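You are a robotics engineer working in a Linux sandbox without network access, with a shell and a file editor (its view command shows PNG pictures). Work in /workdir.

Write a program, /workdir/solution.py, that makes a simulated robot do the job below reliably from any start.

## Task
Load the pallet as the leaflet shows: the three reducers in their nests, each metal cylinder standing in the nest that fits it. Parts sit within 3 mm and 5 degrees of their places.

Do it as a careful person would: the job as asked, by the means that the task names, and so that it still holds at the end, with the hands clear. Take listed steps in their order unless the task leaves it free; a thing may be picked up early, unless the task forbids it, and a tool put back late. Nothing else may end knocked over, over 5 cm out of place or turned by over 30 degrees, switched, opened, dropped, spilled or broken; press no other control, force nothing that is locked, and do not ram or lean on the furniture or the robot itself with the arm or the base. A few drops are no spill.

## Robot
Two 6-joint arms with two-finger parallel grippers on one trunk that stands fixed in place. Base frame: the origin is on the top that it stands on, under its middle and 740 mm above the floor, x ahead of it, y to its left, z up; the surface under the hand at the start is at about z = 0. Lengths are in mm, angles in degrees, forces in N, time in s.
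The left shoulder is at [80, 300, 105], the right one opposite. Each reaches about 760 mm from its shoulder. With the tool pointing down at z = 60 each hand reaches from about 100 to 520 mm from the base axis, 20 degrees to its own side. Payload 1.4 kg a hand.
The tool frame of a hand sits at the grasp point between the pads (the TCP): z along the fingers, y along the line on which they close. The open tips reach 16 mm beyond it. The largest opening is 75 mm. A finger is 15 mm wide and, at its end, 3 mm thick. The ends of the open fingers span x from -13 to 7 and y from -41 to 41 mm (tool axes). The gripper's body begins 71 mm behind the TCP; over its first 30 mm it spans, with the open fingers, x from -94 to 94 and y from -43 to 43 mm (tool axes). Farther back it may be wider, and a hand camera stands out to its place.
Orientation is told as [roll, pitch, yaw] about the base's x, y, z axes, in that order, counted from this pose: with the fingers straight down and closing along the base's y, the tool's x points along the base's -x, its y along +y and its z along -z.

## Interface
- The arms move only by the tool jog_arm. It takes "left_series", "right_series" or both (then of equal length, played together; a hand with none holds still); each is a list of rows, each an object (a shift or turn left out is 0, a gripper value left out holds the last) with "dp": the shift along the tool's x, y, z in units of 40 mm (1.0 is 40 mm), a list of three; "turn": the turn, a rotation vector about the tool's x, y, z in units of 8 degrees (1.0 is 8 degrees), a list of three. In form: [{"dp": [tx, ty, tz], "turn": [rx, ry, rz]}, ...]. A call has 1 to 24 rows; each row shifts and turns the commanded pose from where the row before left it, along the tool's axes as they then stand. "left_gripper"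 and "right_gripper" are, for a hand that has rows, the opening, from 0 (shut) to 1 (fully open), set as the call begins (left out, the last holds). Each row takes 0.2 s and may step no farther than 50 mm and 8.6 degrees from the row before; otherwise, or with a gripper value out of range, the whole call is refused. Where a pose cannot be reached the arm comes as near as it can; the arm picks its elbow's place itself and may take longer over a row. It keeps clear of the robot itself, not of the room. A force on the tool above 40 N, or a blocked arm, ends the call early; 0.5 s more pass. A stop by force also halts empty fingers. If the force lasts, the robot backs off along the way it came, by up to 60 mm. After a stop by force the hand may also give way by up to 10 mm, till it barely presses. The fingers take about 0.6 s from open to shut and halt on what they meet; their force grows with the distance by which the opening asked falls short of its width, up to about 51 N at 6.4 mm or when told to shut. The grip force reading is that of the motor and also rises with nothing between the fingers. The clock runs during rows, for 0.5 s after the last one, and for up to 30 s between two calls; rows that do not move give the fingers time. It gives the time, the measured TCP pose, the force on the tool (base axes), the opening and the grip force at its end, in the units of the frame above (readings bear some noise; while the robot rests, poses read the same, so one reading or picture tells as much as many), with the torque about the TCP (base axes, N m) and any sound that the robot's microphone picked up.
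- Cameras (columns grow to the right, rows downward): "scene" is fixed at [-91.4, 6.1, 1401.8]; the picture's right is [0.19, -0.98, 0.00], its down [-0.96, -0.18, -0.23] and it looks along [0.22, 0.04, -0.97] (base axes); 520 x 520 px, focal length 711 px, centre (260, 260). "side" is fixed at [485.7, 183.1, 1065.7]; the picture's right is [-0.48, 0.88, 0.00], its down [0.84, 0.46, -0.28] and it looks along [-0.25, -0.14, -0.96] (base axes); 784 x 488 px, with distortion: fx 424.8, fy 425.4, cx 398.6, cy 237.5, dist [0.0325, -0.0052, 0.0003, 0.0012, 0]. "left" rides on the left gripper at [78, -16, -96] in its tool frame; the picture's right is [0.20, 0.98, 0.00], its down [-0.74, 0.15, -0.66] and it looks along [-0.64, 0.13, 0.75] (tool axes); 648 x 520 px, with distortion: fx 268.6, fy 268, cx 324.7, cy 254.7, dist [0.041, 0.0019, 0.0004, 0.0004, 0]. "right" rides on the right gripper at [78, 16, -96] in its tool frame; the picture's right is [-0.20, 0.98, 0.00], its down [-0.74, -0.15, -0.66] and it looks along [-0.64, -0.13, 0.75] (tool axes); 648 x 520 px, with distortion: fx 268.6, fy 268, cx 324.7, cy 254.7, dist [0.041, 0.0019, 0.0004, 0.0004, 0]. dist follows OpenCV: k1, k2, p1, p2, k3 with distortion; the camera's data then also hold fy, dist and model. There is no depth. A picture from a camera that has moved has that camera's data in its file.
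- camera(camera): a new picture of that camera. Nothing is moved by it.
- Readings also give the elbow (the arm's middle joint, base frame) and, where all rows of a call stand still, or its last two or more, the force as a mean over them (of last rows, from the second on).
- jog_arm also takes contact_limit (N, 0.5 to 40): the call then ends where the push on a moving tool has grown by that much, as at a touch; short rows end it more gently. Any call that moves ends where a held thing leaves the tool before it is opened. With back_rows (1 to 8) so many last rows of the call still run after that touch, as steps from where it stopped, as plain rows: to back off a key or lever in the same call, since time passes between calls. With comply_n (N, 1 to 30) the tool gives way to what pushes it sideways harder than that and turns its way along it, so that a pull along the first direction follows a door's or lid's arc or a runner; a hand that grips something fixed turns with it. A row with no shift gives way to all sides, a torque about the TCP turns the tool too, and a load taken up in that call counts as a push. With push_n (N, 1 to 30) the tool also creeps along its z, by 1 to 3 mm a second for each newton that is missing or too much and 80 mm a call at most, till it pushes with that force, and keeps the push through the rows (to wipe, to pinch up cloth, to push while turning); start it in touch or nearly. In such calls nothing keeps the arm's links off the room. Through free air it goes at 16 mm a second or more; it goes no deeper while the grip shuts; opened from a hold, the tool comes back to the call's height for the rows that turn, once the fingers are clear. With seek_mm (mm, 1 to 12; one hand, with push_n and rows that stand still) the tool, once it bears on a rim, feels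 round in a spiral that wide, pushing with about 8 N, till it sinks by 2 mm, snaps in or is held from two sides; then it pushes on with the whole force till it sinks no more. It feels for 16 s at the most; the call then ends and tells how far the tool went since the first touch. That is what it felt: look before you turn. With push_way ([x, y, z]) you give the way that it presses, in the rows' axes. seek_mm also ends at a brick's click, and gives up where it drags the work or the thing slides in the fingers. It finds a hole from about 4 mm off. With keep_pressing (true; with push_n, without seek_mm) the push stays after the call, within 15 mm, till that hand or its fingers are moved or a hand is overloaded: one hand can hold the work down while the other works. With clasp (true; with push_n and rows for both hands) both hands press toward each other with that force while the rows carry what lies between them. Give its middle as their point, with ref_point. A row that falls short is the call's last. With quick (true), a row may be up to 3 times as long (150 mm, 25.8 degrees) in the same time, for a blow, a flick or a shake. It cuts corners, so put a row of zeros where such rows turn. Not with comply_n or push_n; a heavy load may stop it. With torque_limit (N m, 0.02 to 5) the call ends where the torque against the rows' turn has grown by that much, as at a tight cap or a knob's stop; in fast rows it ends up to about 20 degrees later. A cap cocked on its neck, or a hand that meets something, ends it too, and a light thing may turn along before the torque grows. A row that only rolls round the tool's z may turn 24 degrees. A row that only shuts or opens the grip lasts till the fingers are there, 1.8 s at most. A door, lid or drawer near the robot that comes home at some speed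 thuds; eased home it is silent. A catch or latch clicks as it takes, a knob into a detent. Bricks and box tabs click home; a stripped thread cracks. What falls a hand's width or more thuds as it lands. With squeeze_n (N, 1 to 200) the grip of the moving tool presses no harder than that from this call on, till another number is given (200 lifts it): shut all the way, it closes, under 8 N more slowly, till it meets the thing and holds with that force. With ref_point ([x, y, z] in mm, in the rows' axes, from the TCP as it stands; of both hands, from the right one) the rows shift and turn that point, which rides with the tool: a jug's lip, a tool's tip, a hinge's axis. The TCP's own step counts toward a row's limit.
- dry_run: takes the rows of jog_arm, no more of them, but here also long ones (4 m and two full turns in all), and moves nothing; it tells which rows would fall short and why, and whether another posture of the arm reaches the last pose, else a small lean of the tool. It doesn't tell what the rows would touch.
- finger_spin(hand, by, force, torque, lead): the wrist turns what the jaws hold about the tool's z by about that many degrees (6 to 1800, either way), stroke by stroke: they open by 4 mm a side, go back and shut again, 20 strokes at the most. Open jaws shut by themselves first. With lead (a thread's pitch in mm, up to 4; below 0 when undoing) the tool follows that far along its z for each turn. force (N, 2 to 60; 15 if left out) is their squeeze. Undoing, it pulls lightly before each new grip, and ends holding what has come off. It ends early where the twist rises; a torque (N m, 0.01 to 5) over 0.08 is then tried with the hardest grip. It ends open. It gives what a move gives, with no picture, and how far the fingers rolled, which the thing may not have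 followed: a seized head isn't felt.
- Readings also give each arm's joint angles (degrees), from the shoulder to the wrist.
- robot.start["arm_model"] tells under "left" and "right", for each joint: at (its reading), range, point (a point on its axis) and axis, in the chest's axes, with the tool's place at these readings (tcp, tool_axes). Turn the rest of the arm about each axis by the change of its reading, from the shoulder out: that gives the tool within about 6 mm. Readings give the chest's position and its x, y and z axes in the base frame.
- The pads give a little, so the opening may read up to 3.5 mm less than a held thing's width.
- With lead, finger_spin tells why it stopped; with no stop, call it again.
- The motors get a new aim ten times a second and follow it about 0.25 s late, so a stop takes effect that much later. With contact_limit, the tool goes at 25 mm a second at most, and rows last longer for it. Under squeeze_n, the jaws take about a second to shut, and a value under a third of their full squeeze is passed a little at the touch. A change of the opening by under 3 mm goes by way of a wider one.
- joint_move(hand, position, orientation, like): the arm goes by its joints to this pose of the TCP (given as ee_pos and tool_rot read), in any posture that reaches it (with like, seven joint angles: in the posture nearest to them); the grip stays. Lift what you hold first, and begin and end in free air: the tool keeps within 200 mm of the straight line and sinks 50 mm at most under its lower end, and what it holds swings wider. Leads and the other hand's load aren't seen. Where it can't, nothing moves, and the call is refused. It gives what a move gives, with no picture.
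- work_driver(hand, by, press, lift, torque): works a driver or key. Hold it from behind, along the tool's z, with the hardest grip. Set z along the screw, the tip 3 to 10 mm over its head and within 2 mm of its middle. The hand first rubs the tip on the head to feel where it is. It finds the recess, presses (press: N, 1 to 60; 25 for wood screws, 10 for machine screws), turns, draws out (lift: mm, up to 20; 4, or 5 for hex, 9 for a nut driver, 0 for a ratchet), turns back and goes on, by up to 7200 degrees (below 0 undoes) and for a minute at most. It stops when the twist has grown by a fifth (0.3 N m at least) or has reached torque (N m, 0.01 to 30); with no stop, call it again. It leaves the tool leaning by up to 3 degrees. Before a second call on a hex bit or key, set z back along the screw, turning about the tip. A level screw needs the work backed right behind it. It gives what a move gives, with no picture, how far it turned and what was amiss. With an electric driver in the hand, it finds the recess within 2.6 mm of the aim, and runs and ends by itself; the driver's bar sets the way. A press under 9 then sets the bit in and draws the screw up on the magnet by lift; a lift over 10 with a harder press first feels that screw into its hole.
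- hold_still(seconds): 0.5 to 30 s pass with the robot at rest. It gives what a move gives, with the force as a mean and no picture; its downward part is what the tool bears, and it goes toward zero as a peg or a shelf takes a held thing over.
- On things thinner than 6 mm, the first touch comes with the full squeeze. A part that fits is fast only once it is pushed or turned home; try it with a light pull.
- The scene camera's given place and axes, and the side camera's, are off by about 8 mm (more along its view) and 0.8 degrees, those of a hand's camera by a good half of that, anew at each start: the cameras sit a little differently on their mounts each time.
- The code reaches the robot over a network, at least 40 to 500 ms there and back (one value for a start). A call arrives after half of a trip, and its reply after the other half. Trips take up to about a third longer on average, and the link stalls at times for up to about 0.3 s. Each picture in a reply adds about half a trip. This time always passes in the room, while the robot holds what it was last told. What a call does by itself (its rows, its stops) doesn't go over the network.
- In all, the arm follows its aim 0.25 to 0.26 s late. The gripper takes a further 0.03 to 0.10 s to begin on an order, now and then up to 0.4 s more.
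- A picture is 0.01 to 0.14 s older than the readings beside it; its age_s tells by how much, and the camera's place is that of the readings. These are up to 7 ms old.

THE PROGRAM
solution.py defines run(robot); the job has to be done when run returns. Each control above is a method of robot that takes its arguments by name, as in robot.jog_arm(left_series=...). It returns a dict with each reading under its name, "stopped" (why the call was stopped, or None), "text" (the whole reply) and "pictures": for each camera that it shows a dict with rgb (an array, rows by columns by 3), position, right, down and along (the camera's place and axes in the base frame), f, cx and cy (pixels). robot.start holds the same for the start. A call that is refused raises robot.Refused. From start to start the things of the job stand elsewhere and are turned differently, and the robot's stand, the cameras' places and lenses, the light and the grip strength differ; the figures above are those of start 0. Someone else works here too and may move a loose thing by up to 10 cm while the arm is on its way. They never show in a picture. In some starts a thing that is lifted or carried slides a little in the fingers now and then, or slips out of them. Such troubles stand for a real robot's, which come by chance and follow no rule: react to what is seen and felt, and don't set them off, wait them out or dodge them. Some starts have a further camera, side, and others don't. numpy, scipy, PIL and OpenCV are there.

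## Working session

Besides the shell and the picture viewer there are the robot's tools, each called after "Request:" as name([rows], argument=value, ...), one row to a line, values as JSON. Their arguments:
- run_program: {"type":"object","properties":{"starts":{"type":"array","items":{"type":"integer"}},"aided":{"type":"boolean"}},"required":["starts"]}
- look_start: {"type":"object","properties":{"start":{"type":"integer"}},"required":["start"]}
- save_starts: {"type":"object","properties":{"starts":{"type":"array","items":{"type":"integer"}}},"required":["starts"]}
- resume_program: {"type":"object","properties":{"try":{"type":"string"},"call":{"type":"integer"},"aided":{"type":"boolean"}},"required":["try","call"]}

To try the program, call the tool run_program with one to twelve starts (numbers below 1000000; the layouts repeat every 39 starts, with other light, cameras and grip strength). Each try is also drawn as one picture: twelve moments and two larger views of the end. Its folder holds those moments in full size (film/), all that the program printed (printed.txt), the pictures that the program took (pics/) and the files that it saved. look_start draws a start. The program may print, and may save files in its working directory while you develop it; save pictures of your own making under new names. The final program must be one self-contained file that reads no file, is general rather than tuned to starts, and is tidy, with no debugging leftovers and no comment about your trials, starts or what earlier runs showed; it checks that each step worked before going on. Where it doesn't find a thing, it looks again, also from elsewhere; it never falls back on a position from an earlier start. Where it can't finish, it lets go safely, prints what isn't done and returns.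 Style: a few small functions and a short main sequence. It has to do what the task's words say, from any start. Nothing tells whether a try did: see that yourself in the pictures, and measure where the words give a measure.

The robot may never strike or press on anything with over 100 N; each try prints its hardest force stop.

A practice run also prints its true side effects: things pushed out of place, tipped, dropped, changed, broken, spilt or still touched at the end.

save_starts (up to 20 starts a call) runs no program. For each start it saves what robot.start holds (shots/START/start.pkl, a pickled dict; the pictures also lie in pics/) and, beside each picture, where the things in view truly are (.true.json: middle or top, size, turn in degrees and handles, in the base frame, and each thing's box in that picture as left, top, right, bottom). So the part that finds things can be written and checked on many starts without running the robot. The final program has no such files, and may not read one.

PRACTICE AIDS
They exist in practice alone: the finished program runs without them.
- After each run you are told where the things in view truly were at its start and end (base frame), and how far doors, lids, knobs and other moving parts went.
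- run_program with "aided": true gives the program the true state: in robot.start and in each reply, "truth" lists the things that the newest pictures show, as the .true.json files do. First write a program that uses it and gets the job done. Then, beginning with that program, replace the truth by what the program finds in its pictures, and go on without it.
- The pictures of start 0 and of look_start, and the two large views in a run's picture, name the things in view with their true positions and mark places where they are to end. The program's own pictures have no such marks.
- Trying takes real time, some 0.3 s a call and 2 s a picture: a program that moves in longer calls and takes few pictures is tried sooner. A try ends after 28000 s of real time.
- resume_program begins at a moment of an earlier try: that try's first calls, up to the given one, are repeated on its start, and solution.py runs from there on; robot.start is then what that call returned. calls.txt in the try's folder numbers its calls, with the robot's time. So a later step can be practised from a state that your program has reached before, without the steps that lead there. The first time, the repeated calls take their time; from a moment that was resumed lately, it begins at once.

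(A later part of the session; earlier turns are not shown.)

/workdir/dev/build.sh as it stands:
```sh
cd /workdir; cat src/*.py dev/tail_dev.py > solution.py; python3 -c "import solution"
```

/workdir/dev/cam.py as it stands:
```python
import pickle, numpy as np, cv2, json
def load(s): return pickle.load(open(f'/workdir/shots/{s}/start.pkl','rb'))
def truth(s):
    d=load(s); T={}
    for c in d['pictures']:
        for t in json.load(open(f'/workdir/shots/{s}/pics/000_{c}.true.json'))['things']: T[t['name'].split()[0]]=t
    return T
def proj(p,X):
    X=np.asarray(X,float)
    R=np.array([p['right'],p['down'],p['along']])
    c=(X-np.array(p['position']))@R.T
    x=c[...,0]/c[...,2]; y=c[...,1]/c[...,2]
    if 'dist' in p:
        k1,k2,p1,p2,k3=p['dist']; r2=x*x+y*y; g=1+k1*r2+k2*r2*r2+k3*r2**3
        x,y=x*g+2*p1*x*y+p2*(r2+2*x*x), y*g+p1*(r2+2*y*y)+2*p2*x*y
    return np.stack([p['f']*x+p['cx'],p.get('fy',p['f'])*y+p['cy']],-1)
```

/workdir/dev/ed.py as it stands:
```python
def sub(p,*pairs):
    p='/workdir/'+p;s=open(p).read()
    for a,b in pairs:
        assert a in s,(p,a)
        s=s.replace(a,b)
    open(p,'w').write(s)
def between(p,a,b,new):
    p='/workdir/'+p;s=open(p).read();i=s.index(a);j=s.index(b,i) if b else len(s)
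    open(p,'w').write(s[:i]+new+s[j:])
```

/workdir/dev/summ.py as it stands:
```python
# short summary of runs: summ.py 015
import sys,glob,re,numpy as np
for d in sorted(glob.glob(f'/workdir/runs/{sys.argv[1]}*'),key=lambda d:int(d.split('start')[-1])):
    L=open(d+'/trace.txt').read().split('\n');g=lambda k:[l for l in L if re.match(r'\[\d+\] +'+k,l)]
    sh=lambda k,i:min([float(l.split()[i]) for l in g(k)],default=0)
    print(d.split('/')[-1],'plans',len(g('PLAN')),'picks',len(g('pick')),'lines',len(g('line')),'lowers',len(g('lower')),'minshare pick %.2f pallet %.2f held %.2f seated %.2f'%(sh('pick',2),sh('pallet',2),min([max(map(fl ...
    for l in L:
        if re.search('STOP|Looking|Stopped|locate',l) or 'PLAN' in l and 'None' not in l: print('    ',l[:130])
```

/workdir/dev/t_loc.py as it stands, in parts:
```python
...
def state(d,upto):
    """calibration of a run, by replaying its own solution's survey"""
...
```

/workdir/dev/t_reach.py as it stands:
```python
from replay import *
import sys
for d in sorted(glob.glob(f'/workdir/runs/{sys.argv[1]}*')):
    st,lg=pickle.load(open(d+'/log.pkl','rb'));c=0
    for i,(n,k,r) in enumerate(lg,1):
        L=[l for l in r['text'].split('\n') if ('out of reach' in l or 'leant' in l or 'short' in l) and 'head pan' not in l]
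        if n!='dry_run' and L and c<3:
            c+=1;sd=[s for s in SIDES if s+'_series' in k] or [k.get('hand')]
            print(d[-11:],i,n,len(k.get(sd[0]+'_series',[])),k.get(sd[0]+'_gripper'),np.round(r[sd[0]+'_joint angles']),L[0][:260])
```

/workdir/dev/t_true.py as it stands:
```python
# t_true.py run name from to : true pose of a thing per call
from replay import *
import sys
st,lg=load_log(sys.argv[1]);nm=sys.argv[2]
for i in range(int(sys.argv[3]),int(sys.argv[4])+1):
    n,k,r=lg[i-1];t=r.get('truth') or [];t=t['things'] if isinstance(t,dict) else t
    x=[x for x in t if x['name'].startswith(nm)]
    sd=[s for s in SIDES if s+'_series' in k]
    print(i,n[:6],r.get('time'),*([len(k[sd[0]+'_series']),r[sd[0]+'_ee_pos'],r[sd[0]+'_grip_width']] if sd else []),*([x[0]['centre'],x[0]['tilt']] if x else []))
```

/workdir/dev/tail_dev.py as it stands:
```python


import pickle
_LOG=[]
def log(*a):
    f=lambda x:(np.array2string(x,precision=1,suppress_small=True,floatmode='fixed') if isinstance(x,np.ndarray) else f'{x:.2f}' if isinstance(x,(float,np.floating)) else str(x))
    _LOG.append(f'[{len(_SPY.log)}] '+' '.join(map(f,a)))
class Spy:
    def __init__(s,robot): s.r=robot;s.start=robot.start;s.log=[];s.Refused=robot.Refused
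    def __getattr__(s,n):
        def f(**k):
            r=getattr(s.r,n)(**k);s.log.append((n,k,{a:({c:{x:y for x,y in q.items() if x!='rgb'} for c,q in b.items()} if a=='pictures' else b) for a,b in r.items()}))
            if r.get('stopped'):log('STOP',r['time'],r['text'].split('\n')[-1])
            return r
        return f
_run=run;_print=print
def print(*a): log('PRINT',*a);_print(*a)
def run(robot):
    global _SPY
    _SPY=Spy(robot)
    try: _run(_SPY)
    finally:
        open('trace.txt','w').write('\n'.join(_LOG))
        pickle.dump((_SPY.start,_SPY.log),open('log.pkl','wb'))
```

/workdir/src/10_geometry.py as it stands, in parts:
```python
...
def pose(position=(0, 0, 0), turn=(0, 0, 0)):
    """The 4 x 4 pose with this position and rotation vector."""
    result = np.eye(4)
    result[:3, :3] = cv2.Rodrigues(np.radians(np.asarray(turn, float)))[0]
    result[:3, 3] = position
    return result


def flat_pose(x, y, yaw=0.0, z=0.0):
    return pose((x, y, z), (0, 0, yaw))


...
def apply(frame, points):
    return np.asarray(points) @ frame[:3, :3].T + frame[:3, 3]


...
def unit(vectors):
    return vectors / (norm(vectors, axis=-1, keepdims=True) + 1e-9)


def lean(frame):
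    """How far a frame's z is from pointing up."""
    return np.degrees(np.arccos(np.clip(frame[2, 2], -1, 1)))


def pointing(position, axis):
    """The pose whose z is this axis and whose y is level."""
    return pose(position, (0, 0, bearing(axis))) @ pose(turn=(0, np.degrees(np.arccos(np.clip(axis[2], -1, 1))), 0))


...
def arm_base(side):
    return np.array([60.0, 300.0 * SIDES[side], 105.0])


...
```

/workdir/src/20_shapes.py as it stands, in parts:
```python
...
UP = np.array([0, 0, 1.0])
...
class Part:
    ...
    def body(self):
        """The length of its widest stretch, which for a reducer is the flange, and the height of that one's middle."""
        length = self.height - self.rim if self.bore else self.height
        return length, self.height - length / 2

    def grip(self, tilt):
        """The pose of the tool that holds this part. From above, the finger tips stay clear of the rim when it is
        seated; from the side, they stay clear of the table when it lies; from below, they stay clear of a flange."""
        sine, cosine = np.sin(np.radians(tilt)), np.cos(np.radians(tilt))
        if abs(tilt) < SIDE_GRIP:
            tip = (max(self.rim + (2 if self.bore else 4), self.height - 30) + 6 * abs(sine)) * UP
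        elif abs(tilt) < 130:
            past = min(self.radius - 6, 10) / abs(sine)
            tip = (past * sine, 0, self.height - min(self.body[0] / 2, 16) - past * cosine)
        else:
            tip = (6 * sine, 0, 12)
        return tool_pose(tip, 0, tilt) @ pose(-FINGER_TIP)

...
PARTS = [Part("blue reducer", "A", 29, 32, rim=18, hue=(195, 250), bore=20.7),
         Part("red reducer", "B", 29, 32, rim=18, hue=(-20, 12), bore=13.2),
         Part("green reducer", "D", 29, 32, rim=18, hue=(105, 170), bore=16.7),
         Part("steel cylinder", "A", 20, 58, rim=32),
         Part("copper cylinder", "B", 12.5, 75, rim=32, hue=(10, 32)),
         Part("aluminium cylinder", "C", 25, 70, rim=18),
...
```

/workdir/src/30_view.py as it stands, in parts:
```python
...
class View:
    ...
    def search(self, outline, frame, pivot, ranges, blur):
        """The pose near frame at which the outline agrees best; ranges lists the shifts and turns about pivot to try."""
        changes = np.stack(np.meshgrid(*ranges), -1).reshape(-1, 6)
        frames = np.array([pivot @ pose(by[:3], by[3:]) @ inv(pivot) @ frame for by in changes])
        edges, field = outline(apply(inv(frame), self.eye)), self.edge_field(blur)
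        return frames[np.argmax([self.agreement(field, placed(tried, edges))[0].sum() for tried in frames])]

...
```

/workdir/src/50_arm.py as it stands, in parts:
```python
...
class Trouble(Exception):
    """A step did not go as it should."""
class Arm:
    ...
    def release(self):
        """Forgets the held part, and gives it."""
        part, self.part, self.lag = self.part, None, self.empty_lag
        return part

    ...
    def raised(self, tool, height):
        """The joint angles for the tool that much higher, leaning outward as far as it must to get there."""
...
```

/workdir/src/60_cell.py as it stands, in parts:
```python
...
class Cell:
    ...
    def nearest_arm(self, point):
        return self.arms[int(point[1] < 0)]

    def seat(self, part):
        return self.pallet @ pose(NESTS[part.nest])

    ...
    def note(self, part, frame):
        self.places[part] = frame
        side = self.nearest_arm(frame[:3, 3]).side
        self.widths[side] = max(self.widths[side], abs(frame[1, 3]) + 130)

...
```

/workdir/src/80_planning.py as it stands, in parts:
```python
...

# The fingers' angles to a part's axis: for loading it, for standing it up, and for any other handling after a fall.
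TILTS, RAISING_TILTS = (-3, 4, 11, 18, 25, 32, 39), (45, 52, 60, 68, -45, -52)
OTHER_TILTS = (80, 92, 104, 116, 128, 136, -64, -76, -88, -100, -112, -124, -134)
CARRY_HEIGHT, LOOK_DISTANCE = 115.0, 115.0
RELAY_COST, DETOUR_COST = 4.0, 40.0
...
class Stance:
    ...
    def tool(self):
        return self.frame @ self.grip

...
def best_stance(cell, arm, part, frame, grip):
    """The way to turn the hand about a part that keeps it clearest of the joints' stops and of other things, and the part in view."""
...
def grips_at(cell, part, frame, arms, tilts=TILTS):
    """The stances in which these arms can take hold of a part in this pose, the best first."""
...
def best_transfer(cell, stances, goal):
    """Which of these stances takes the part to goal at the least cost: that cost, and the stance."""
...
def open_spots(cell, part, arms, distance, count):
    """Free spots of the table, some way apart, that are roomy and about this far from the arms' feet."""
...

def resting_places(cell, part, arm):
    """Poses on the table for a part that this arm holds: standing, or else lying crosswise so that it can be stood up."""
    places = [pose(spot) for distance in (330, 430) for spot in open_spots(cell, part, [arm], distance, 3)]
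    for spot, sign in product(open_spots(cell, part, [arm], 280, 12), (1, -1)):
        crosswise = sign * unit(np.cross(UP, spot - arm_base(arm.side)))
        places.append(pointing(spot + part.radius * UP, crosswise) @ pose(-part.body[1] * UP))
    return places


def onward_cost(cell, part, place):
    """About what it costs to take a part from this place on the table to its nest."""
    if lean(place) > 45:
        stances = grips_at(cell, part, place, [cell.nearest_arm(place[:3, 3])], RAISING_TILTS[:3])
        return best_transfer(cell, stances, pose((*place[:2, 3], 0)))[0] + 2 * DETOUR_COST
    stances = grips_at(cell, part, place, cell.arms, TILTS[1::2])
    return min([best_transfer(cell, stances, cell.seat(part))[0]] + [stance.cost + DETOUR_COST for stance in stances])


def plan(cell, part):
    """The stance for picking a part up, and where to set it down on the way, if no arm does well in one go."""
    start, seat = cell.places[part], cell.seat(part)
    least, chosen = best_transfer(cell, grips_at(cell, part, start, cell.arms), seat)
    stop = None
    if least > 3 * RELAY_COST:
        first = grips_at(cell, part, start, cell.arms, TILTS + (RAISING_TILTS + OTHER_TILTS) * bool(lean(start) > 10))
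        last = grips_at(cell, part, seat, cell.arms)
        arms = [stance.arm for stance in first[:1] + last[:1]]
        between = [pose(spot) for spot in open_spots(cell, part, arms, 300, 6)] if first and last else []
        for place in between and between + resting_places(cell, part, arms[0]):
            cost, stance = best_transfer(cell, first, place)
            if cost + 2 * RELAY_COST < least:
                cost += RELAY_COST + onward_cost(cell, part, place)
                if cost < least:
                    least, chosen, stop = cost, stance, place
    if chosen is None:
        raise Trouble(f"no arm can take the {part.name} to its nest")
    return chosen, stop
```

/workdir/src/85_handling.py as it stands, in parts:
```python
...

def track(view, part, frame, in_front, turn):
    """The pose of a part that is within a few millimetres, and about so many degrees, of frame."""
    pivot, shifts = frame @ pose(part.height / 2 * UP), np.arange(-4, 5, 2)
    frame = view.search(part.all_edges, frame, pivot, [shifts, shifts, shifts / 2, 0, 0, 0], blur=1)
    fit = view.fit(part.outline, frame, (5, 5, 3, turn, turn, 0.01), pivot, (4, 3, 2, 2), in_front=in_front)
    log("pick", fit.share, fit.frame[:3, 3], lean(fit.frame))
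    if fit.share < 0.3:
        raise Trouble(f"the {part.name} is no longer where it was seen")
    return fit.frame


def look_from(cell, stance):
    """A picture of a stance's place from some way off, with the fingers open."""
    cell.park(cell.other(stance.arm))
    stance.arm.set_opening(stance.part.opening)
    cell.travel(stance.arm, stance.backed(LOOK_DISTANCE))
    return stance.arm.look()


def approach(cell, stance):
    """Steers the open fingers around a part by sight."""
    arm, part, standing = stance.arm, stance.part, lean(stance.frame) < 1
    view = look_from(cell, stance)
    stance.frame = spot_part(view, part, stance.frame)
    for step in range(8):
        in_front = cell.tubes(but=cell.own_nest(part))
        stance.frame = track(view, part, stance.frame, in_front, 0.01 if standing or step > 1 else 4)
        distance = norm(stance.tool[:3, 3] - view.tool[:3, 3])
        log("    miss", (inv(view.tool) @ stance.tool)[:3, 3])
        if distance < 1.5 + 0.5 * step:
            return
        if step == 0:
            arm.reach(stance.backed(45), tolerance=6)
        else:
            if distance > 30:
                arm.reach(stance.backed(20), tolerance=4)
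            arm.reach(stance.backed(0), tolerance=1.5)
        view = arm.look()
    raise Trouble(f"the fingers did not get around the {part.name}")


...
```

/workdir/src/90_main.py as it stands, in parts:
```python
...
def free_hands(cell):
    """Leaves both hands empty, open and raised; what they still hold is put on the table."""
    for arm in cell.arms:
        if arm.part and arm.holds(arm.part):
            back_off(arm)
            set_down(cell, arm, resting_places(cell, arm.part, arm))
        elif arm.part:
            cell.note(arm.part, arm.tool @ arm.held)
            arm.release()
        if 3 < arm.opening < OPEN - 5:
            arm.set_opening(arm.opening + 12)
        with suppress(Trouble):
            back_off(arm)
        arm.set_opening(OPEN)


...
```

View /workdir/runs/018_start20/film.png

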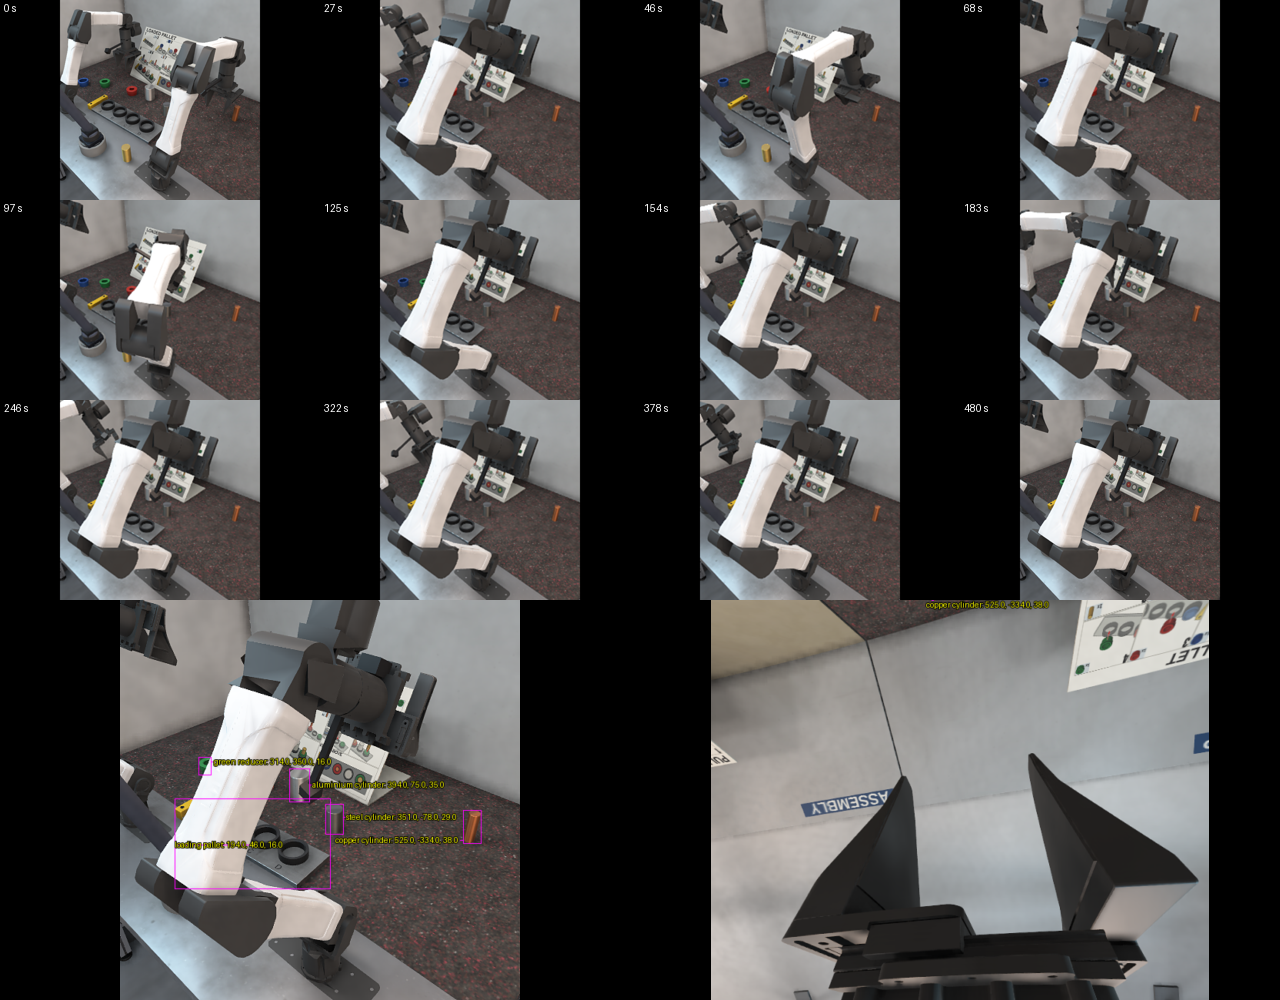

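```bash
cd /workdir/dev && cat t_lying2.py; cat > t_flip.py <<'E'
from t_loc import *
cell,lg=state('018_start20',0)
for a in cell.arms: a.allows=lambda p:True
part=PARTS[0];arm=cell.arms[0]
def tab(frame,tilts):
    return ' '.join(f'{t}:{best_stance(cell,arm,part,frame,part.grip(t)).cost:.1f}' for t in tilts)
T=(116,124,128,132,136,142,148,156,164,172,180,-172,-164,-156,-148,-142,-136,-132,-128,-124,-116)
for xy in ((323,239),(300,480),(400,400),(230,520)):
    f=pose((*xy,32),(0,180,0));cell.note(part,f);print(xy,tab(f,T))
for pl in resting_places(cell,part,arm)[6:14]:
    print(pl[:3,3],pl[:3,2],tab(pl,(116,124,128,132,136,142,148,-148,-142,-136,-132,-128,-124,-116)))
E
OMP_NUM_THREADS=1 python t_flip.py
```

```text
from t_plan import *
def case(s):
    cell=world(s);rng=np.random.default_rng(s+100);k=rng.choice([0,1,2]);p=PARTS[k]
    for q in PARTS[:k]:cell.note(q,cell.seat(q));cell.seated.append(q)
    home=cell.places[p][:3,3] if s%3 else cell.seat(p)[:3,3]*(1,1,0)
    for _ in range(1000):
        mid=home+np.r_[rng.normal(size=2)*(40 if s%3 else 70),p.radius];h=rng.uniform(0,6.3);ax=np.array([np.cos(h),np.sin(h),0.22*(s%2)])
        if s%4==0: ax=-UP;mid[2]=7
        f=pointing(mid,unit(ax))@pose(-p.body[1]*UP)
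        if cell.gaps(balls(apply(f,np.linspace(0,p.height,5)[:,None]*UP),p.radius),[p]).min()>-2:break
    cell.note(p,f);a=cell.nearest_arm(mid);d=(mid-arm_base(a.side))[:2]
    return cell,p,f'{s:2d} {p.name[:6]} lean={lean(f):.0f} r={norm(d):.0f} head={(np.degrees(h)-bearing(d))%360:.0f} gap={cell.gaps(balls(apply(f,np.linspace(0,p.height,5)[:,None]*UP),p.radius),[p]).min():.0f}'
if __name__=='__main__':
  for s in range(int(sys.argv[1]),39,int(sys.argv[2])):
    t0=time.time();cell,p,txt=case(s);print(txt,chain(cell,p),f'{time.time()-t0:.0f}s',flush=True)
(323, 239) 116:inf 124:inf 128:inf 132:inf 136:inf 142:inf 148:7.8 156:4.7 164:4.5 172:4.2 180:3.7 -172:3.4 -164:3.3 -156:3.3 -148:3.5 -142:3.5 -136:4.1 -132:4.4 -128:inf -124:inf -116:inf
(300, 480) 116:inf 124:inf 128:inf 132:inf 136:inf 142:9.1 148:6.1 156:4.4 164:4.0 172:3.2 180:2.7 -172:2.6 -164:2.5 -156:2.6 -148:2.8 -142:2.9 -136:3.1 -132:3.7 -128:inf -124:inf -116:inf
(400, 400) 116:inf 124:inf 128:inf 132:7.4 136:7.1 142:5.8 148:5.2 156:4.7 164:4.2 172:3.7 180:2.8 -172:2.6 -164:2.6 -156:2.6 -148:3.1 -142:4.0 -136:4.3 -132:4.6 -128:inf -124:inf -116:inf
(230, 520) 116:inf 124:inf 128:inf 132:8.4 136:6.0 142:4.8 148:4.6 156:4.2 164:3.8 172:3.3 180:2.8 -172:2.5 -164:2.5 -156:2.6 -148:2.8 -142:3.1 -136:3.7 -132:4.1 -128:inf -124:inf -116:inf
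[277.22 471.88  29.  ] [-0.69  0.72  0.  ] 116:5.1 124:13.1 128:inf 132:inf 136:inf 142:inf 148:inf -148:inf -142:inf -136:inf -132:19.9 -128:10.4 -124:6.9 -116:5.0
[242.78 508.12  29.  ] [ 0.69 -0.72  0.  ] 116:5.1 124:inf 128:inf 132:inf 136:inf 142:inf 148:inf -148:inf -142:inf -136:inf -132:inf -128:inf -124:inf -116:13.5
[219.3  454.11  29.  ] [-0.77  0.64  0.  ] 116:6.3 124:inf 128:inf 132:inf 136:inf 142:inf 148:inf -148:inf -142:inf -136:inf -132:39.6 -128:10.8 -124:9.0 -116:4.4
[180.7  485.89  29.  ] [ 0.77 -0.64  0.  ] 116:5.7 124:inf 128:inf 132:inf 136:inf 142:inf 148:inf -148:inf -142:inf -136:inf -132:inf -128:12.4 -124:12.0 -116:8.6
[334.75 469.82  29.  ] [-0.59  0.81  0.  ] 116:5.1 124:7.3 128:inf 132:inf 136:inf 142:inf 148:inf -148:inf -142:inf -136:inf -132:11.6 -128:10.1 -124:6.4 -116:5.1
[305.25 510.18  29.  ] [ 0.59 -0.81  0.  ] 116:6.1 124:inf 128:inf 132:inf 136:inf 142:inf 148:inf -148:inf -142:inf -136:inf -132:inf -128:inf -124:inf -116:inf
[391.73 447.92  29.  ] [-0.47  0.88  0.  ] 116:5.1 124:8.4 128:inf 132:inf 136:inf 142:inf 148:inf -148:inf -142:inf -136:inf -132:7.8 -128:6.0 -124:5.7 -116:4.7
[368.27 492.08  29.  ] [ 0.47 -0.88  0.  ] 116:5.3 124:7.9 128:inf 132:inf 136:inf 142:inf 148:inf -148:inf -142:inf -136:inf -132:inf -128:inf -124:inf -116:inf
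```

```bash
cd /workdir/dev && cat t_plan.py && python - <<'E'
from ed import *
sub('src/20_shapes.py',("elif abs(tilt) < 130:","elif abs(tilt) < 110:"),("tip = (6 * sine, 0, 12)","tip = (6 * sine, 0, 16 - 6 * abs(sine))"))
sub('src/80_planning.py',("OTHER_TILTS = (80, 92, 104, 116, 128, 136, -64, -76, -88, -100, -112, -124, -134)","LAYING_TILTS, OTHER_TILTS = (-114, -121, -128), (80, 92, 104, 116, -64, -76, -88, -100, -150, -165, 180)"),
("# The fingers' angles to a part's axis: for loading it, for standing it up, and for any other handling after a fall.","# The fingers' angles to a part's axis: for loading it, and after a fall for standing it up, for laying it down\n# from upside down, and for just moving it."),
("(RAISING_TILTS + OTHER_TILTS)","(RAISING_TILTS + LAYING_TILTS + OTHER_TILTS)"),
("""    \"\"\"Poses on the table for a part that this arm holds: standing, or else lying crosswise so that it can be stood up.\"\"\"
    places = [pose(spot) for distance in (330, 430) for spot in open_spots(cell, part, [arm], distance, 3)]
""","""    \"\"\"Poses on the table for a part that this arm holds: standing, lying crosswise, or upside down.\"\"\"
    standing = [pose(spot) for distance in (330, 430) for spot in open_spots(cell, part, [arm], distance, 3)]
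    lying = []
"""),("""        places.append(pointing(spot + part.radius * UP, crosswise) @ pose(-part.body[1] * UP))
    return places
""","""        lying.append(pointing(spot + part.radius * UP, crosswise) @ pose(-part.body[1] * UP))
    return standing + lying + [place @ pose(part.height * UP, (0, 180, 0)) for place in standing if part.bore]
"""),
("""    if lean(place) > 45:
        stances = grips_at(cell, part, place, [cell.nearest_arm(place[:3, 3])], RAISING_TILTS[:3])
""","""    arms = [cell.nearest_arm(place[:3, 3])]
    if lean(place) > 135:
        return min([np.inf] + [stance.cost for stance in grips_at(cell, part, place, arms, LAYING_TILTS[1:2])]) + 3 * DETOUR_COST
    if lean(place) > 45:
        stances = grips_at(cell, part, place, arms, RAISING_TILTS[:3])
"""))
between('src/85_handling.py','def track(view','def look_from','''def track(view, part, frame, in_front, rough):
    """The pose of a part that is within a few millimetres of frame, or, if that is rough, also some degrees off."""
    span, turn = (14, 4) if rough else (4, 0.01)
    pivot, shifts = pose(apply(frame, part.height / 2 * UP)), np.arange(-span, span + 1, 2)
    frame = view.search(part.all_edges, frame, pivot, [shifts, shifts, (-2, 0, 2), 0, 0, 0], blur=1)
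    pivot = frame @ pose(part.height / 2 * UP)
    fit = view.fit(part.outline, frame, (5, 5, 3, turn, turn, 0.01), pivot, (4, 3, 2, 2), in_front=in_front)
    log("pick", fit.share, fit.frame[:3, 3], lean(fit.frame))
    if fit.share < 0.3:
        raise Trouble(f"the {part.name} is no longer where it was seen")
    return fit.frame


''')
sub('src/85_handling.py',("0.01 if standing or step > 1 else 4)","rough=step < 2 and not standing)"))
sub('src/90_main.py',("""            cell.note(arm.part, arm.tool @ arm.held)
            arm.release()
""","""            cell.note(arm.release(), flat_pose(*arm.tool[:2, 3]))
"""))
sub('dev/t_lying2.py',("if s%4==0: ax=-UP;mid[2]=7","if s%4==0 or len(sys.argv)>3: ax=-UP;mid[2]=7"))
E
export OMP_NUM_THREADS=1; timeout 560 python t_lying2.py 0 2 u > /tmp/o1 2>&1 & timeout 560 python t_lying2.py 1 2 u >/tmp/o2 2>&1; wait; sort -n /tmp/o1 /tmp/o2 | cut -c1-200
```

```text
from sol import *
from cam import load,truth
import sys,time
class R:
    def dry_run(s,**k): return {'text':''}
def world(s):
    r=R();r.start=load(s);cell=Cell(r);tr=truth(s)
    for a in cell.arms:a.readings=PARKED
    t=tr['loading'];cell.pallet=flat_pose(*t['centre'][:2],t['yaw']);t=tr['leaflet'];cell.leaflet=flat_pose(*t['centre'][:2],t['yaw']+90)@pose((-96.5,0,0))
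    for p in PARTS:cell.note(p,pose([*tr[p.name.split()[0]]['centre'][:2],0.]))
    return cell
def chain(cell,p,n=4):
    out=''
    for k in range(n):
        try:st,spot=plan(cell,p)
        except Trouble as e:return out+' FAIL'
        a=st.arm;e=best_stance(cell,a,p,cell.seat(p) if spot is None else spot,st.grip)
        tilt=np.degrees(np.arctan2(st.grip[0,2],-st.grip[2,2]))
        out+=f' {a.side[0]}{tilt:.0f}:{st.cost:.0f}/{e.cost:.0f}'+('L' if spot is not None and lean(spot)>1 else '')
        if spot is None:return out
        cell.note(p,e.frame)
    return out+' LOOP'
if __name__=='__main__':
  for s in range(int(sys.argv[1]),39,2):
    cell=world(s);t0=time.time();out=f'{s:2d}'
    for p in PARTS:
        out+=' |'+chain(cell,p)
        cell.note(p,cell.seat(p));cell.seated.append(p)
    print(out,f'{time.time()-t0:.0f}s',flush=True)
 0 green  lean=180 r=457 head=186 gap=62  l-128:9/5L l39:11/3 51s
 1 blue r lean=180 r=440 head=250 gap=49  l-128:10/5L l45:10/4 l18:2/3 73s
 2 red re lean=180 r=356 head=53 gap=178  l-128:8/4L l45:14/4 l18:2/3 71s
 3 red re lean=180 r=255 head=308 gap=17  l-128:10/6L l39:10/5 48s
 4 green  lean=180 r=414 head=50 gap=32  l-128:8/9L l45:9/3 l18:2/3 58s
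 5 blue r lean=180 r=526 head=189 gap=83  l-128:8/11L l52:12/6 l18:3/6 58s
 6 red re lean=180 r=385 head=153 gap=0  l-128:29/5L l39:11/4 45s
 7 blue r lean=180 r=195 head=271 gap=10  FAIL 6s
 8 blue r lean=180 r=388 head=124 gap=28  FAIL 8s
 9 red re lean=180 r=183 head=28 gap=5  FAIL 7s
10 red re lean=180 r=381 head=127 gap=179  l-128:8/6L l39:11/7 50s
11 red re lean=180 r=248 head=244 gap=14  l-128:20/5L l45:10/4 l18:2/3 66s
12 blue r lean=180 r=212 head=336 gap=32  FAIL 7s
13 blue r lean=180 r=420 head=255 gap=56  l-128:8/5L l39:9/5 55s
14 blue r lean=180 r=518 head=286 gap=32  l-128:9/9L l39:9/4 49s
15 red re lean=180 r=230 head=234 gap=-2  FAIL 13s
16 blue r lean=180 r=359 head=319 gap=100  l-128:8/9L l45:10/4 l18:2/4 70s
17 blue r lean=180 r=203 head=235 gap=25  FAIL 7s
18 red re lean=180 r=244 head=322 gap=3  l-128:12/5L l52:11/6 l18:2/3 64s
19 red re lean=180 r=491 head=11 gap=143  l-128:8/5L l39:13/4 51s
20 blue r lean=180 r=262 head=201 gap=49  l-128:10/20L l52:12/6 l18:2/4 52s
21 blue r lean=180 r=220 head=330 gap=54  l-128:12/4L l45:16/4 l18:2/4 55s
23 blue r lean=180 r=381 head=48 gap=45  l-128:9/10L l39:16/4 49s
25 red re lean=180 r=399 head=26 gap=146  l-128:8/4L l39:10/4 49s
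27 red re lean=180 r=129 head=35 gap=45  FAIL 4s
```

```bash
cd /workdir/dev && python - <<'E'
from ed import *
between('src/80_planning.py','def resting_places(cell','def plan(cell','''def lying(part, spot, heading, slope):
    """The pose of a part that lies on a spot. Only a reducer slopes; it comes to rest with its flange raised."""
    axis = unit(unit(heading * (1, 1, 0)) + slope * bool(part.bore) * UP)
    return pointing((*spot[:2], part.radius), axis) @ pose(-part.body[1] * UP)


def resting_places(cell, part, arm):
    """Poses in which this arm may put a part on the table: standing, lying crosswise, or upside down."""
    standing = [pose(spot) for distance in (330, 430) for spot in open_spots(cell, part, [arm], distance, 3)]
    crosswise = [lying(part, spot, np.cross(way, spot - arm_base(arm.side)), -0.13)
                 for spot, way in product(open_spots(cell, part, [arm], 300, 10), (UP, -UP))]
    return standing + crosswise + [place @ pose(part.height * UP, (0, 180, 0)) for place in standing if part.bore]


def onward_cost(cell, part, place):
    """About what it costs to take a part from this place on the table to its nest."""
    middle = apply(place, part.body[1] * UP)
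    arms = [cell.nearest_arm(middle)]
    if lean(place) > 135:
        return min([np.inf] + [stance.cost for stance in grips_at(cell, part, place, arms, [LAYING_TILT])]) + 3 * DETOUR_COST
    if lean(place) > 45:
        stances = grips_at(cell, part, lying(part, middle, place[:3, 2], 0.22), arms, RAISING_TILTS[:2])
        return best_transfer(cell, stances, flat_pose(*middle[:2]))[0] + 2 * DETOUR_COST
    stances = grips_at(cell, part, place, cell.arms, TILTS[1::2])
    return min([best_transfer(cell, stances, cell.seat(part))[0]] + [stance.cost + DETOUR_COST for stance in stances])


''')
sub('src/80_planning.py',("LAYING_TILTS, OTHER_TILTS = (-114, -121, -128), (80, 92, 104, 116, -64, -76, -88, -100, -150, -165, 180)","LAYING_TILT = -132\nOTHER_TILTS = (80, 92, 104, 116, -64, -76, -88, -100, -116, LAYING_TILT, -150, -165, 180)"),
("(RAISING_TILTS + LAYING_TILTS + OTHER_TILTS)","(RAISING_TILTS + OTHER_TILTS)"))
sub('dev/t_plan.py',("        cell.note(p,e.frame)","        cell.note(p,lying(p,apply(e.frame,p.body[1]*UP),e.frame[:3,2],.22) if 45<lean(e.frame)<135 else e.frame)"),("+('L' if spot is not None and lean(spot)>1 else '')","+('' if spot is None else 'SLU'[round(lean(spot)/90)])"),("n=4","n=5"))
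E
export OMP_NUM_THREADS=1; timeout 570 python t_lying2.py 7 2 u > /tmp/o1 2>&1 & timeout 570 python t_lying2.py 6 2 u >/tmp/o2 2>&1; wait; sort -n /tmp/o1 /tmp/o2 | cut -c1-200
```

```text
 6 red re lean=180 r=385 head=153 gap=0  l-132:22/5L l39:7/4 14s
 7 blue r lean=180 r=195 head=271 gap=10  l180:7/3U l-132:8/6L l39:8/4 22s
 8 blue r lean=180 r=388 head=124 gap=28  l-132:8/5L l52:9/6S l18:3/4 51s
 9 red re lean=180 r=183 head=28 gap=5  r-150:9/32L r39:14/5 41s
10 red re lean=180 r=381 head=127 gap=179  l-132:7/7L l39:9/7 52s
11 red re lean=180 r=248 head=244 gap=14  l-132:18/4L l39:8/7 61s
12 blue r lean=180 r=212 head=336 gap=32  l-132:9/5L l52:9/6S l18:2/3 72s
13 blue r lean=180 r=420 head=255 gap=56  l-132:7/5L l39:7/5 56s
14 blue r lean=180 r=518 head=286 gap=32  l-132:8/5L l39:16/4 49s
15 red re lean=180 r=230 head=234 gap=-2  r-132:10/7L l-45:11/7S l18:2/3 60s
16 blue r lean=180 r=359 head=319 gap=100  l-132:7/5L l52:9/6S l18:2/4 70s
17 blue r lean=180 r=203 head=235 gap=25  l-165:8/3U l-132:7/5L l39:8/5 45s
18 red re lean=180 r=244 head=322 gap=3  l-132:11/4L l39:10/3 50s
19 red re lean=180 r=491 head=11 gap=143  l-132:7/7L l39:8/4 50s
20 blue r lean=180 r=262 head=201 gap=49  l-132:8/8L l39:12/6 44s
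21 blue r lean=180 r=220 head=330 gap=54  l-132:10/11L l32:7/5 13s
22 green  lean=180 r=239 head=28 gap=61  l-132:10/4L l39:7/2S l18:2/4 55s
23 blue r lean=180 r=381 head=48 gap=45  l-132:7/7L l39:7/4 18s
24 green  lean=180 r=159 head=321 gap=7  l180:8/3U l-132:8/5L l39:8/5 54s
25 red re lean=180 r=399 head=26 gap=146  l-132:7/4L l39:9/4 57s
27 red re lean=180 r=129 head=35 gap=45  l180:7/3U l-132:7/8L l52:9/6S l18:3/3 53s
29 red re lean=180 r=347 head=241 gap=188  l-132:10/5L l39:8/5 59s
```

```bash
cd /workdir/dev && python - <<'E'
from ed import *
sub('dev/tail_dev.py',("    _SPY=Spy(robot)\n","""    _SPY=Spy(robot)
    if not {'left','right','scene'}<=set(robot.start.get('pictures') or {}):
        st=dict(robot.hold_still(seconds=2));st['pictures']={c:robot.camera(camera=c)['pictures'][c] for c in ('scene','left','right')};_SPY.start=st
"""))
E
cd .. && sh dev/build.sh; tail -5 runs/018_start20/calls.txt | cut -c1-150
```

```text
354 463.5 s camera
355 476.3 s jog_arm
356 477.1 s jog_arm
357 477.2 s dry_run
358 480.0 s jog_arm
```

Request:
resume_program(try="018_start20", call=358, aided=true)

```text
start 20: the program ran to its end; ended at 1769 s after 976 calls; force stops 0; side effects: none; picture: runs/019_start20/film.png
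truly, at the start (base frame, mm): loading pallet middle [194.0, 46.0, 16.0], turned -86.0 degrees; blue reducer middle [238.0, 448.0, 16.0], turned -170.0 degrees; red reducer middle [360.0, 175.0, 16.0], turned 58.0 degrees; green reducer middle [314.0, 350.0, 16.0], turned 74.0 degrees; steel cylinder middle [351.0, -78.0, 29.0], turned -41.0 degrees; copper cylinder middle [525.0, -334.0, 38.0], turned 163.0 degrees; aluminium cylinder middle [394.0, 75.0, 35.0], turned 29.0 degrees; brass cylinder middle [50.0, -142.0, 33.0], turned -178.0 degrees; leaflet middle [577.0, 123.0, 133.0], turned -92.0 degrees
truly, at the end (base frame, mm): loading pallet middle [194.0, 46.0, 16.0], turned -86.0 degrees; blue reducer middle [194.0, 162.0, 30.0], turned 139.0 degrees; red reducer middle [200.0, 80.0, 30.0], turned 35.0 degrees; green reducer middle [212.0, -84.0, 30.0], turned 0.0 degrees; steel cylinder middle [194.0, 163.0, 43.0], turned -76.0 degrees; copper cylinder middle [201.0, 80.0, 52.0], turned -165.0 degrees; aluminium cylinder middle [206.0, -2.0, 49.0], turned 16.0 degrees; brass cylinder middle [213.0, -85.0, 47.0], turned -103.0 degrees
Looking again: the pallet is no longer where it was seen.
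Looking again: the left arm was stopped short of its goal.
Looking again: the green reducer slipped out of the fingers.
Looking again: the copper cylinder slipped out of the fingers.
Looking again: the aluminium cylinder slipped out of the fingers.
The pallet is loaded.
```

```bash
cd /workdir/dev && sed -n 1,75p ../runs/019_start20/trace.txt | cut -c1-130; python summ.py 019 | cut -c1-140; python t_reach.py 019
```

```text
[79] standing blue reducer 0.66 [320.0 240.0   0.0]
[79] standing red reducer 0.77 [360.0 185.0   0.0]
[79] standing green reducer 0.69 [305.0 360.0   0.0]
[79] standing brass cylinder 0.30 [  55.0 -145.0    0.0]
[94] locate 0.76 [  60.4 -143.9    5.3] [ 0.0 -0.0  1.0]
[94] standing copper cylinder 0.50 [ 535.0 -320.0    0.0]
[94] standing aluminium cylinder 0.66 [395.0  85.0   0.0]
[94] standing steel cylinder 0.60 [360.0 -70.0   0.0]
[111] PLAN blue reducer left 2.94 18.00 None
[118] spot 0.68 [-2.0  4.0  0.0]
[118] pick 0.34 [323.3 238.6  -2.3] 0.00
[118]     miss [ -5.5  -2.7 119.1]
[120] pick 0.40 [330.4 232.2 -10.0] 0.00
[120]     miss [-6.7  1.6 56.7]
[125] pick 0.60 [334.2 231.2  -7.6] 0.00
[125]     miss [-6.3  3.5 -3.4]
[129] pick 0.60 [333.6 228.7  -8.6] 0.00
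[129]     miss [-1.8 -7.8  2.4]
[133] pick 0.61 [334.6 231.9  -8.2] 0.00
[133]     miss [ 1.0  3.6 -0.5]
[136] pick 0.61 [334.2 231.2  -8.4] 0.00
[136]     miss [-0.4 -1.1  0.4]
[137] grip 52.70 58
[145] held 0.64 0.62 [0.3 0.4 0.0] [0.1 0.3 0.0]
[145] pallet 0.85 154 [ 0.0 -0.8  1.8] [-0.0  0.2 -0.4]
[145]    line [  1.9  -1.0 102.5] 0.22 52.70
[147] held 0.63 0.45 [-0.5 -0.0  0.3] [-0.0  0.2 -0.0]
[147] pallet 0.81 145 [ 0.7 -0.2  0.8] [0.1 0.1 0.3]
[147]    line [-3.3  0.3 36.8] 0.78 52.70
[151] held 0.65 0.57 [-0.1  0.0 -0.1] [ 0.1  0.0 -0.0]
[151] pallet 0.55 106 [-2.7  0.4  0.5] [-0.2 -0.2 -0.1]
[151]    line [ 2.4  0.9 23.0] 0.91 52.70
[154] held 0.72 0.57 [-0.0  0.0 -0.0] [ 0.1  0.0 -0.0]
[154] pallet 0.82 124 [ 2.7 -0.4  0.3] [0.0 0.2 0.1]
[154]    line [-3.2  1.6 22.7] 0.73 52.70
[157] held 0.66 0.53 [-0.1  0.1  0.1] [ 0.1 -0.1  0.0]
[157] pallet 0.85 129 [ 0.1  0.2 -0.3] [0.1 0.0 0.0]
[157]    line [-0.3  0.7 23.1] 0.58 52.70
[158]    lower 8.08 [ 1.3  0.8 10.1]
[159]    lower -4 [3.0 1.6 8.5]
[161] held 0.58 0.53 [ 0.7  0.1 -0.4] [ 0.1 -0.4  0.0]
[161] pallet 0.86 127 [ 0.1 -0.5  0.3] [ 0.0  0.0 -0.2]
[161]    line [-0.1  1.7 22.2] 0.41 52.70
[164] held 0.57 0.53 [ 0.1  0.0 -0.1] [ 0.1 -0.2 -0.0]
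[164] pallet 0.59 113 [-4.0  0.6 -0.3] [-0.0 -0.4 -0.0]
[164]    line [ 4.7 -1.0 23.5] 0.60 52.70
[167] held 0.61 0.53 [-0.0  0.0 -0.0] [ 0.0 -0.0 -0.0]
[167] pallet 0.62 104 [-0.2 -0.4 -0.1] [-0.0 -0.0 -0.2]
[167]    line [ 0.6  0.8 23.3] 0.75 52.70
[168]    lower 8.32 [0.8 1.4 8.3]
[169]    lower -4 [1.1 1.4 7.8]
[171] held 0.60 0.47 [-0.1 -0.0  0.0] [-0.0  0.3  0.0]
[171] pallet 0.46 82 [-5.9  0.4  0.2] [-0.1 -0.3 -0.1]
[171]    line [-1.4  1.6 21.9] 0.88 52.70
[175] held 0.58 0.55 [ 0.1  0.0 -0.1] [ 0.0 -0.1 -0.0]
[175] pallet 0.55 107 [-3.2  0.6 -0.1] [-0.2 -0.3  0.0]
[175]    line [ 2.8  0.4 24.2] 1.20 52.50
[178] held 0.58 0.64 [ 0.1  0.0 -0.0] [ 0.0 -0.2 -0.0]
[178] pallet 0.49 93 [-4.0 -0.8 -0.0] [-0.2 -0.4 -0.4]
[178] PRINT Looking again: the pallet is no longer where it was seen.
[182] held 0.59 0.52 [-0.0  0.1 -0.1] [0.0 0.1 0.0]
[185] held 0.61 0.55 [ 0.1 -0.0 -0.0] [-0.0 -0.2  0.0]
[187]    lower 1.63 [ 1.2 -0.8  1.5]
[188]    lower -14 [ 1.6 -0.5 -8.9]
[201] pallet 0.96 419 [ 1.2 -0.6  2.8] [-0.3 -0.5  0.2]
[201] pallet 0.97 463 [1.0 2.8 2.5] [-0.2 -0.4  0.4]
[213] locate 0.81 [386.2 289.3  33.4] [-0.0  0.0 -1.0]
[213] PLAN blue reducer left 8.10 -132.00 [305.4  90.0  32.2  97.4]
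[217] spot 0.52 [-2.0  4.0  0.0]
[217] pick 0.94 [387.3 291.3  33.4] 176.82
[217]     miss [ -4.5   6.7 117.5]
[219] pick 0.97 [388.9 289.6  33.3] 177.51
[219]     miss [-2.3 -1.7 45.5]
[222] pick 0.89 [388.3 288.0  33.4] 177.51
[222]     miss [ 0.8 -2.1 -1.5]
019_start20 plans 15 picks 58 lines 44 lowers 40 minshare pick 0.34 pallet 0.46 held 0.54 seated 0.81
     [94] locate 0.76 [  60.4 -143.9    5.3] [ 0.0 -0.0  1.0]
     [178] PRINT Looking again: the pallet is no longer where it was seen.
     [213] locate 0.81 [386.2 289.3  33.4] [-0.0  0.0 -1.0]
     [213] PLAN blue reducer left 8.10 -132.00 [305.4  90.0  32.2  97.4]
     [259] locate 0.71 [299.7  81.6  31.1] [0.6 0.8 0.2]
     [281] PRINT Looking again: the left arm was stopped short of its goal.
     [317] locate 0.77 [407.7 290.6  -0.9] [0.0 0.0 1.0]
     [386] STOP 1030.60 stopped in row 7 (left hand): the held thing left the tool; the commanded pose is now the measured one
     [387] PRINT Looking again: the green reducer slipped out of the fingers.
     [410] locate 0.82 [310.2 358.3   0.3] [0.0 0.0 1.0]
     [518] STOP 1215.90 stopped in row 20 (right hand): the held thing left the tool; the commanded pose is now the measured one
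     [519] PRINT Looking again: the copper cylinder slipped out of the fingers.
     [542] locate 0.36 [132.1  14.6  13.4] [-0.1  1.0 -0.0]
     [587] locate 0.62 [ 467.2 -246.3    9.4] [0.7 0.7 0.0]
     [599] locate 0.92 [ 467.3 -253.6    8.3] [0.7 0.7 0.0]
     [599] PLAN copper cylinder right 13.60 92.00 [ 427.2 -266.8   12.5   90.0]
     [639] locate 0.78 [ 422.3 -262.1   13.1] [-0.2  1.0  0.0]
     [639] PLAN copper cylinder right 12.26 -132.00 [380.0 -50.0   0.0   0.0]
     [704] locate 0.82 [396.7 -23.8  -1.0] [0.0 0.0 1.0]
     [755] STOP 1590.60 stopped in row 6 (left hand): the held thing left the tool; the commanded pose is now the measured one
     [756] PRINT Looking again: the aluminium cylinder slipped out of the fingers.
     [777] locate 0.81 [398.6  78.6   4.0] [0.0 0.0 1.0]
019_start20 280 jog_arm 8 None [ 30. -45.   0. 144.  48.  63. -37.] left hand out of reach, approached as far as the arm can: row 8 (row 8: the arm would meet the robot's body; short by 5.0 mm and 3.0 degrees)
```

```bash
cd /workdir/dev && awk -F'[][]' '($2>=222 && $2<=317) || ($2>=639 && $2<=704)' ../runs/019_start20/trace.txt | cut -c1-110; OMP_NUM_THREADS=1 python t_true.py 019_start20 copper 680 700 | cut -c1-110
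```

```text
[222] pick 0.89 [388.3 288.0  33.4] 177.51
[222]     miss [ 0.8 -2.1 -1.5]
[226] pick 0.88 [388.3 288.7  33.7] 177.51
[226]     miss [0.0 0.4 0.0]
[227] grip 48.30 58
[233] held 0.80 0.43 [-0.4 -1.0  0.1] [ 0.2 -1.7  0.0]
[236] held 0.75 0.75 [ 1.1  0.0 -0.3] [ 0.1  0.5 -0.0]
[238]    lower 2.02 [10.2 -1.9 -1.5]
[239]    lower -6.69 [ 9.6 -1.0 -2.2]
[240]    lower -9.21 [ 9.3 -0.8 -2.2]
[241]    lower -11.53 [ 9.1 -0.7 -2.3]
[242]    lower -13.63 [ 8.9 -0.8 -2.0]
[243]    lower -14 [ 9.0 -0.7 -2.1]
[259] locate 0.71 [299.7  81.6  31.1] [0.6 0.8 0.2]
[259] PLAN blue reducer left 18.60 39.00 None
[263] spot 0.56 [-4.0  0.0  0.0]
[263] pick 0.92 [294.3  80.5  25.5] 78.42
[263]     miss [  3.1   6.5 118.3]
[265] pick 0.82 [296.0  80.1  25.9] 80.35
[265]     miss [-8.1 -0.9 44.1]
[270] pick 0.76 [296.9  79.8  27.4] 80.35
[270]     miss [ 1.0 -0.9 -2.4]
[272] pick 0.84 [296.8  79.4  27.5] 80.35
[272]     miss [-0.4 -0.1  0.1]
[273] grip 56.70 58
[279] held 0.74 0.75 [ 1.0 -0.8  0.1] [ 0.1 -0.3 -0.0]
[279] pallet 0.89 208 [-1.2 -3.7  1.2] [-0.4  0.3 -0.3]
[279]    line [  1.5   3.1 103.5] 1.34 56.70
[281] PRINT Looking again: the left arm was stopped short of its goal.
[285] held 0.88 0.85 [0.1 0.0 0.5] [ 0.3 -1.3 -0.0]
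[289] held 0.85 0.76 [ 0.4  0.1 -0.1] [ 0.3 -0.1 -0.0]
[291]    lower 0.57 [ 0.3 -0.2  3.1]
[292]    lower -13.88 [ 4.5 -1.8  1.6]
[293]    lower -14 [ 7.6 -3.1  1.9]
[305] pallet 0.98 401 [-1.2 -2.7  0.8] [-0.1 -0.1 -0.2]
[305] pallet 0.97 469 [ 0.3 -1.4  2.0] [ 0.0 -0.6 -0.0]
[317] locate 0.77 [407.7 290.6  -0.9] [0.0 0.0 1.0]
[317] PLAN blue reducer left 2.79 18.00 None
[639] locate 0.78 [ 422.3 -262.1   13.1] [-0.2  1.0  0.0]
[639] PLAN copper cylinder right 12.26 -132.00 [380.0 -50.0   0.0   0.0]
[644] spot 0.54 [ 4.0 -2.0  0.0]
[644] pick 0.93 [ 411.5 -191.3   12.4] 88.89
[644]     miss [ 19.0  29.1 113.9]
[646] pick 0.95 [ 411.9 -189.5   14.0] 89.02
[646]     miss [ 1.1  1.6 44.4]
[649] pick 0.89 [ 412.2 -190.2   11.7] 89.02
[649]     miss [-2.6  2.0  3.9]
[653] pick 0.90 [ 412.0 -189.8   11.6] 89.02
[653]     miss [-2.8  1.8  3.5]
[657] pick 0.66 [ 412.6 -191.5    9.4] 89.02
[657]     miss [-3.1  1.7  5.6]
[661] pick 0.87 [ 412.5 -190.2   10.6] 89.02
[661]     miss [-2.5  2.1  3.2]
[665] pick 0.83 [ 412.2 -190.0   10.7] 89.02
[665]     miss [-2.5  2.0  3.2]
[669] pick 0.92 [ 411.8 -188.3   12.6] 89.02
[669]     miss [-2.6  1.6  0.8]
[670] grip 24.60 25.00
[676] held 0.30 0.54 [ -9.2  -0.4 -20.1] [  0.2 -12.2  -0.0]
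[680] held 0.56 0.47 [ 0.3  1.3 -0.7] [-0.0 -0.6 -0.0]
[683]    lower 0.36 [-11.2  -2.2 -16.6]
[684]    lower -0.45 [-10.6  -2.8 -16.1]
[685]    lower -2.86 [-10.6  -3.0 -16.0]
[686]    lower -4.97 [-10.8  -2.8 -16.1]
[687]    lower -6.92 [-16.4  -2.8 -17.3]
[688]    lower -7.70 [-16.4  -2.5 -17.2]
[704] locate 0.82 [396.7 -23.8  -1.0] [0.0 0.0 1.0]
[704] PLAN copper cylinder left 2.56 18.00 NoneTraceback (most recent call last):
  File "/workdir/dev/t_true.py", line 4, in <module>
    st,lg=load_log(sys.argv[1]);nm=sys.argv[2]
          ~~~~~~~~^^^^^^^^^^^^^
  File "/workdir/dev/replay.py", line 32, in load_log
    assert files[i].endswith(c+'.png');q['file']=files[i];i+=1
           ~~~~~~~~~~~~~~~~~^^^^^^^^^^
AssertionError
```

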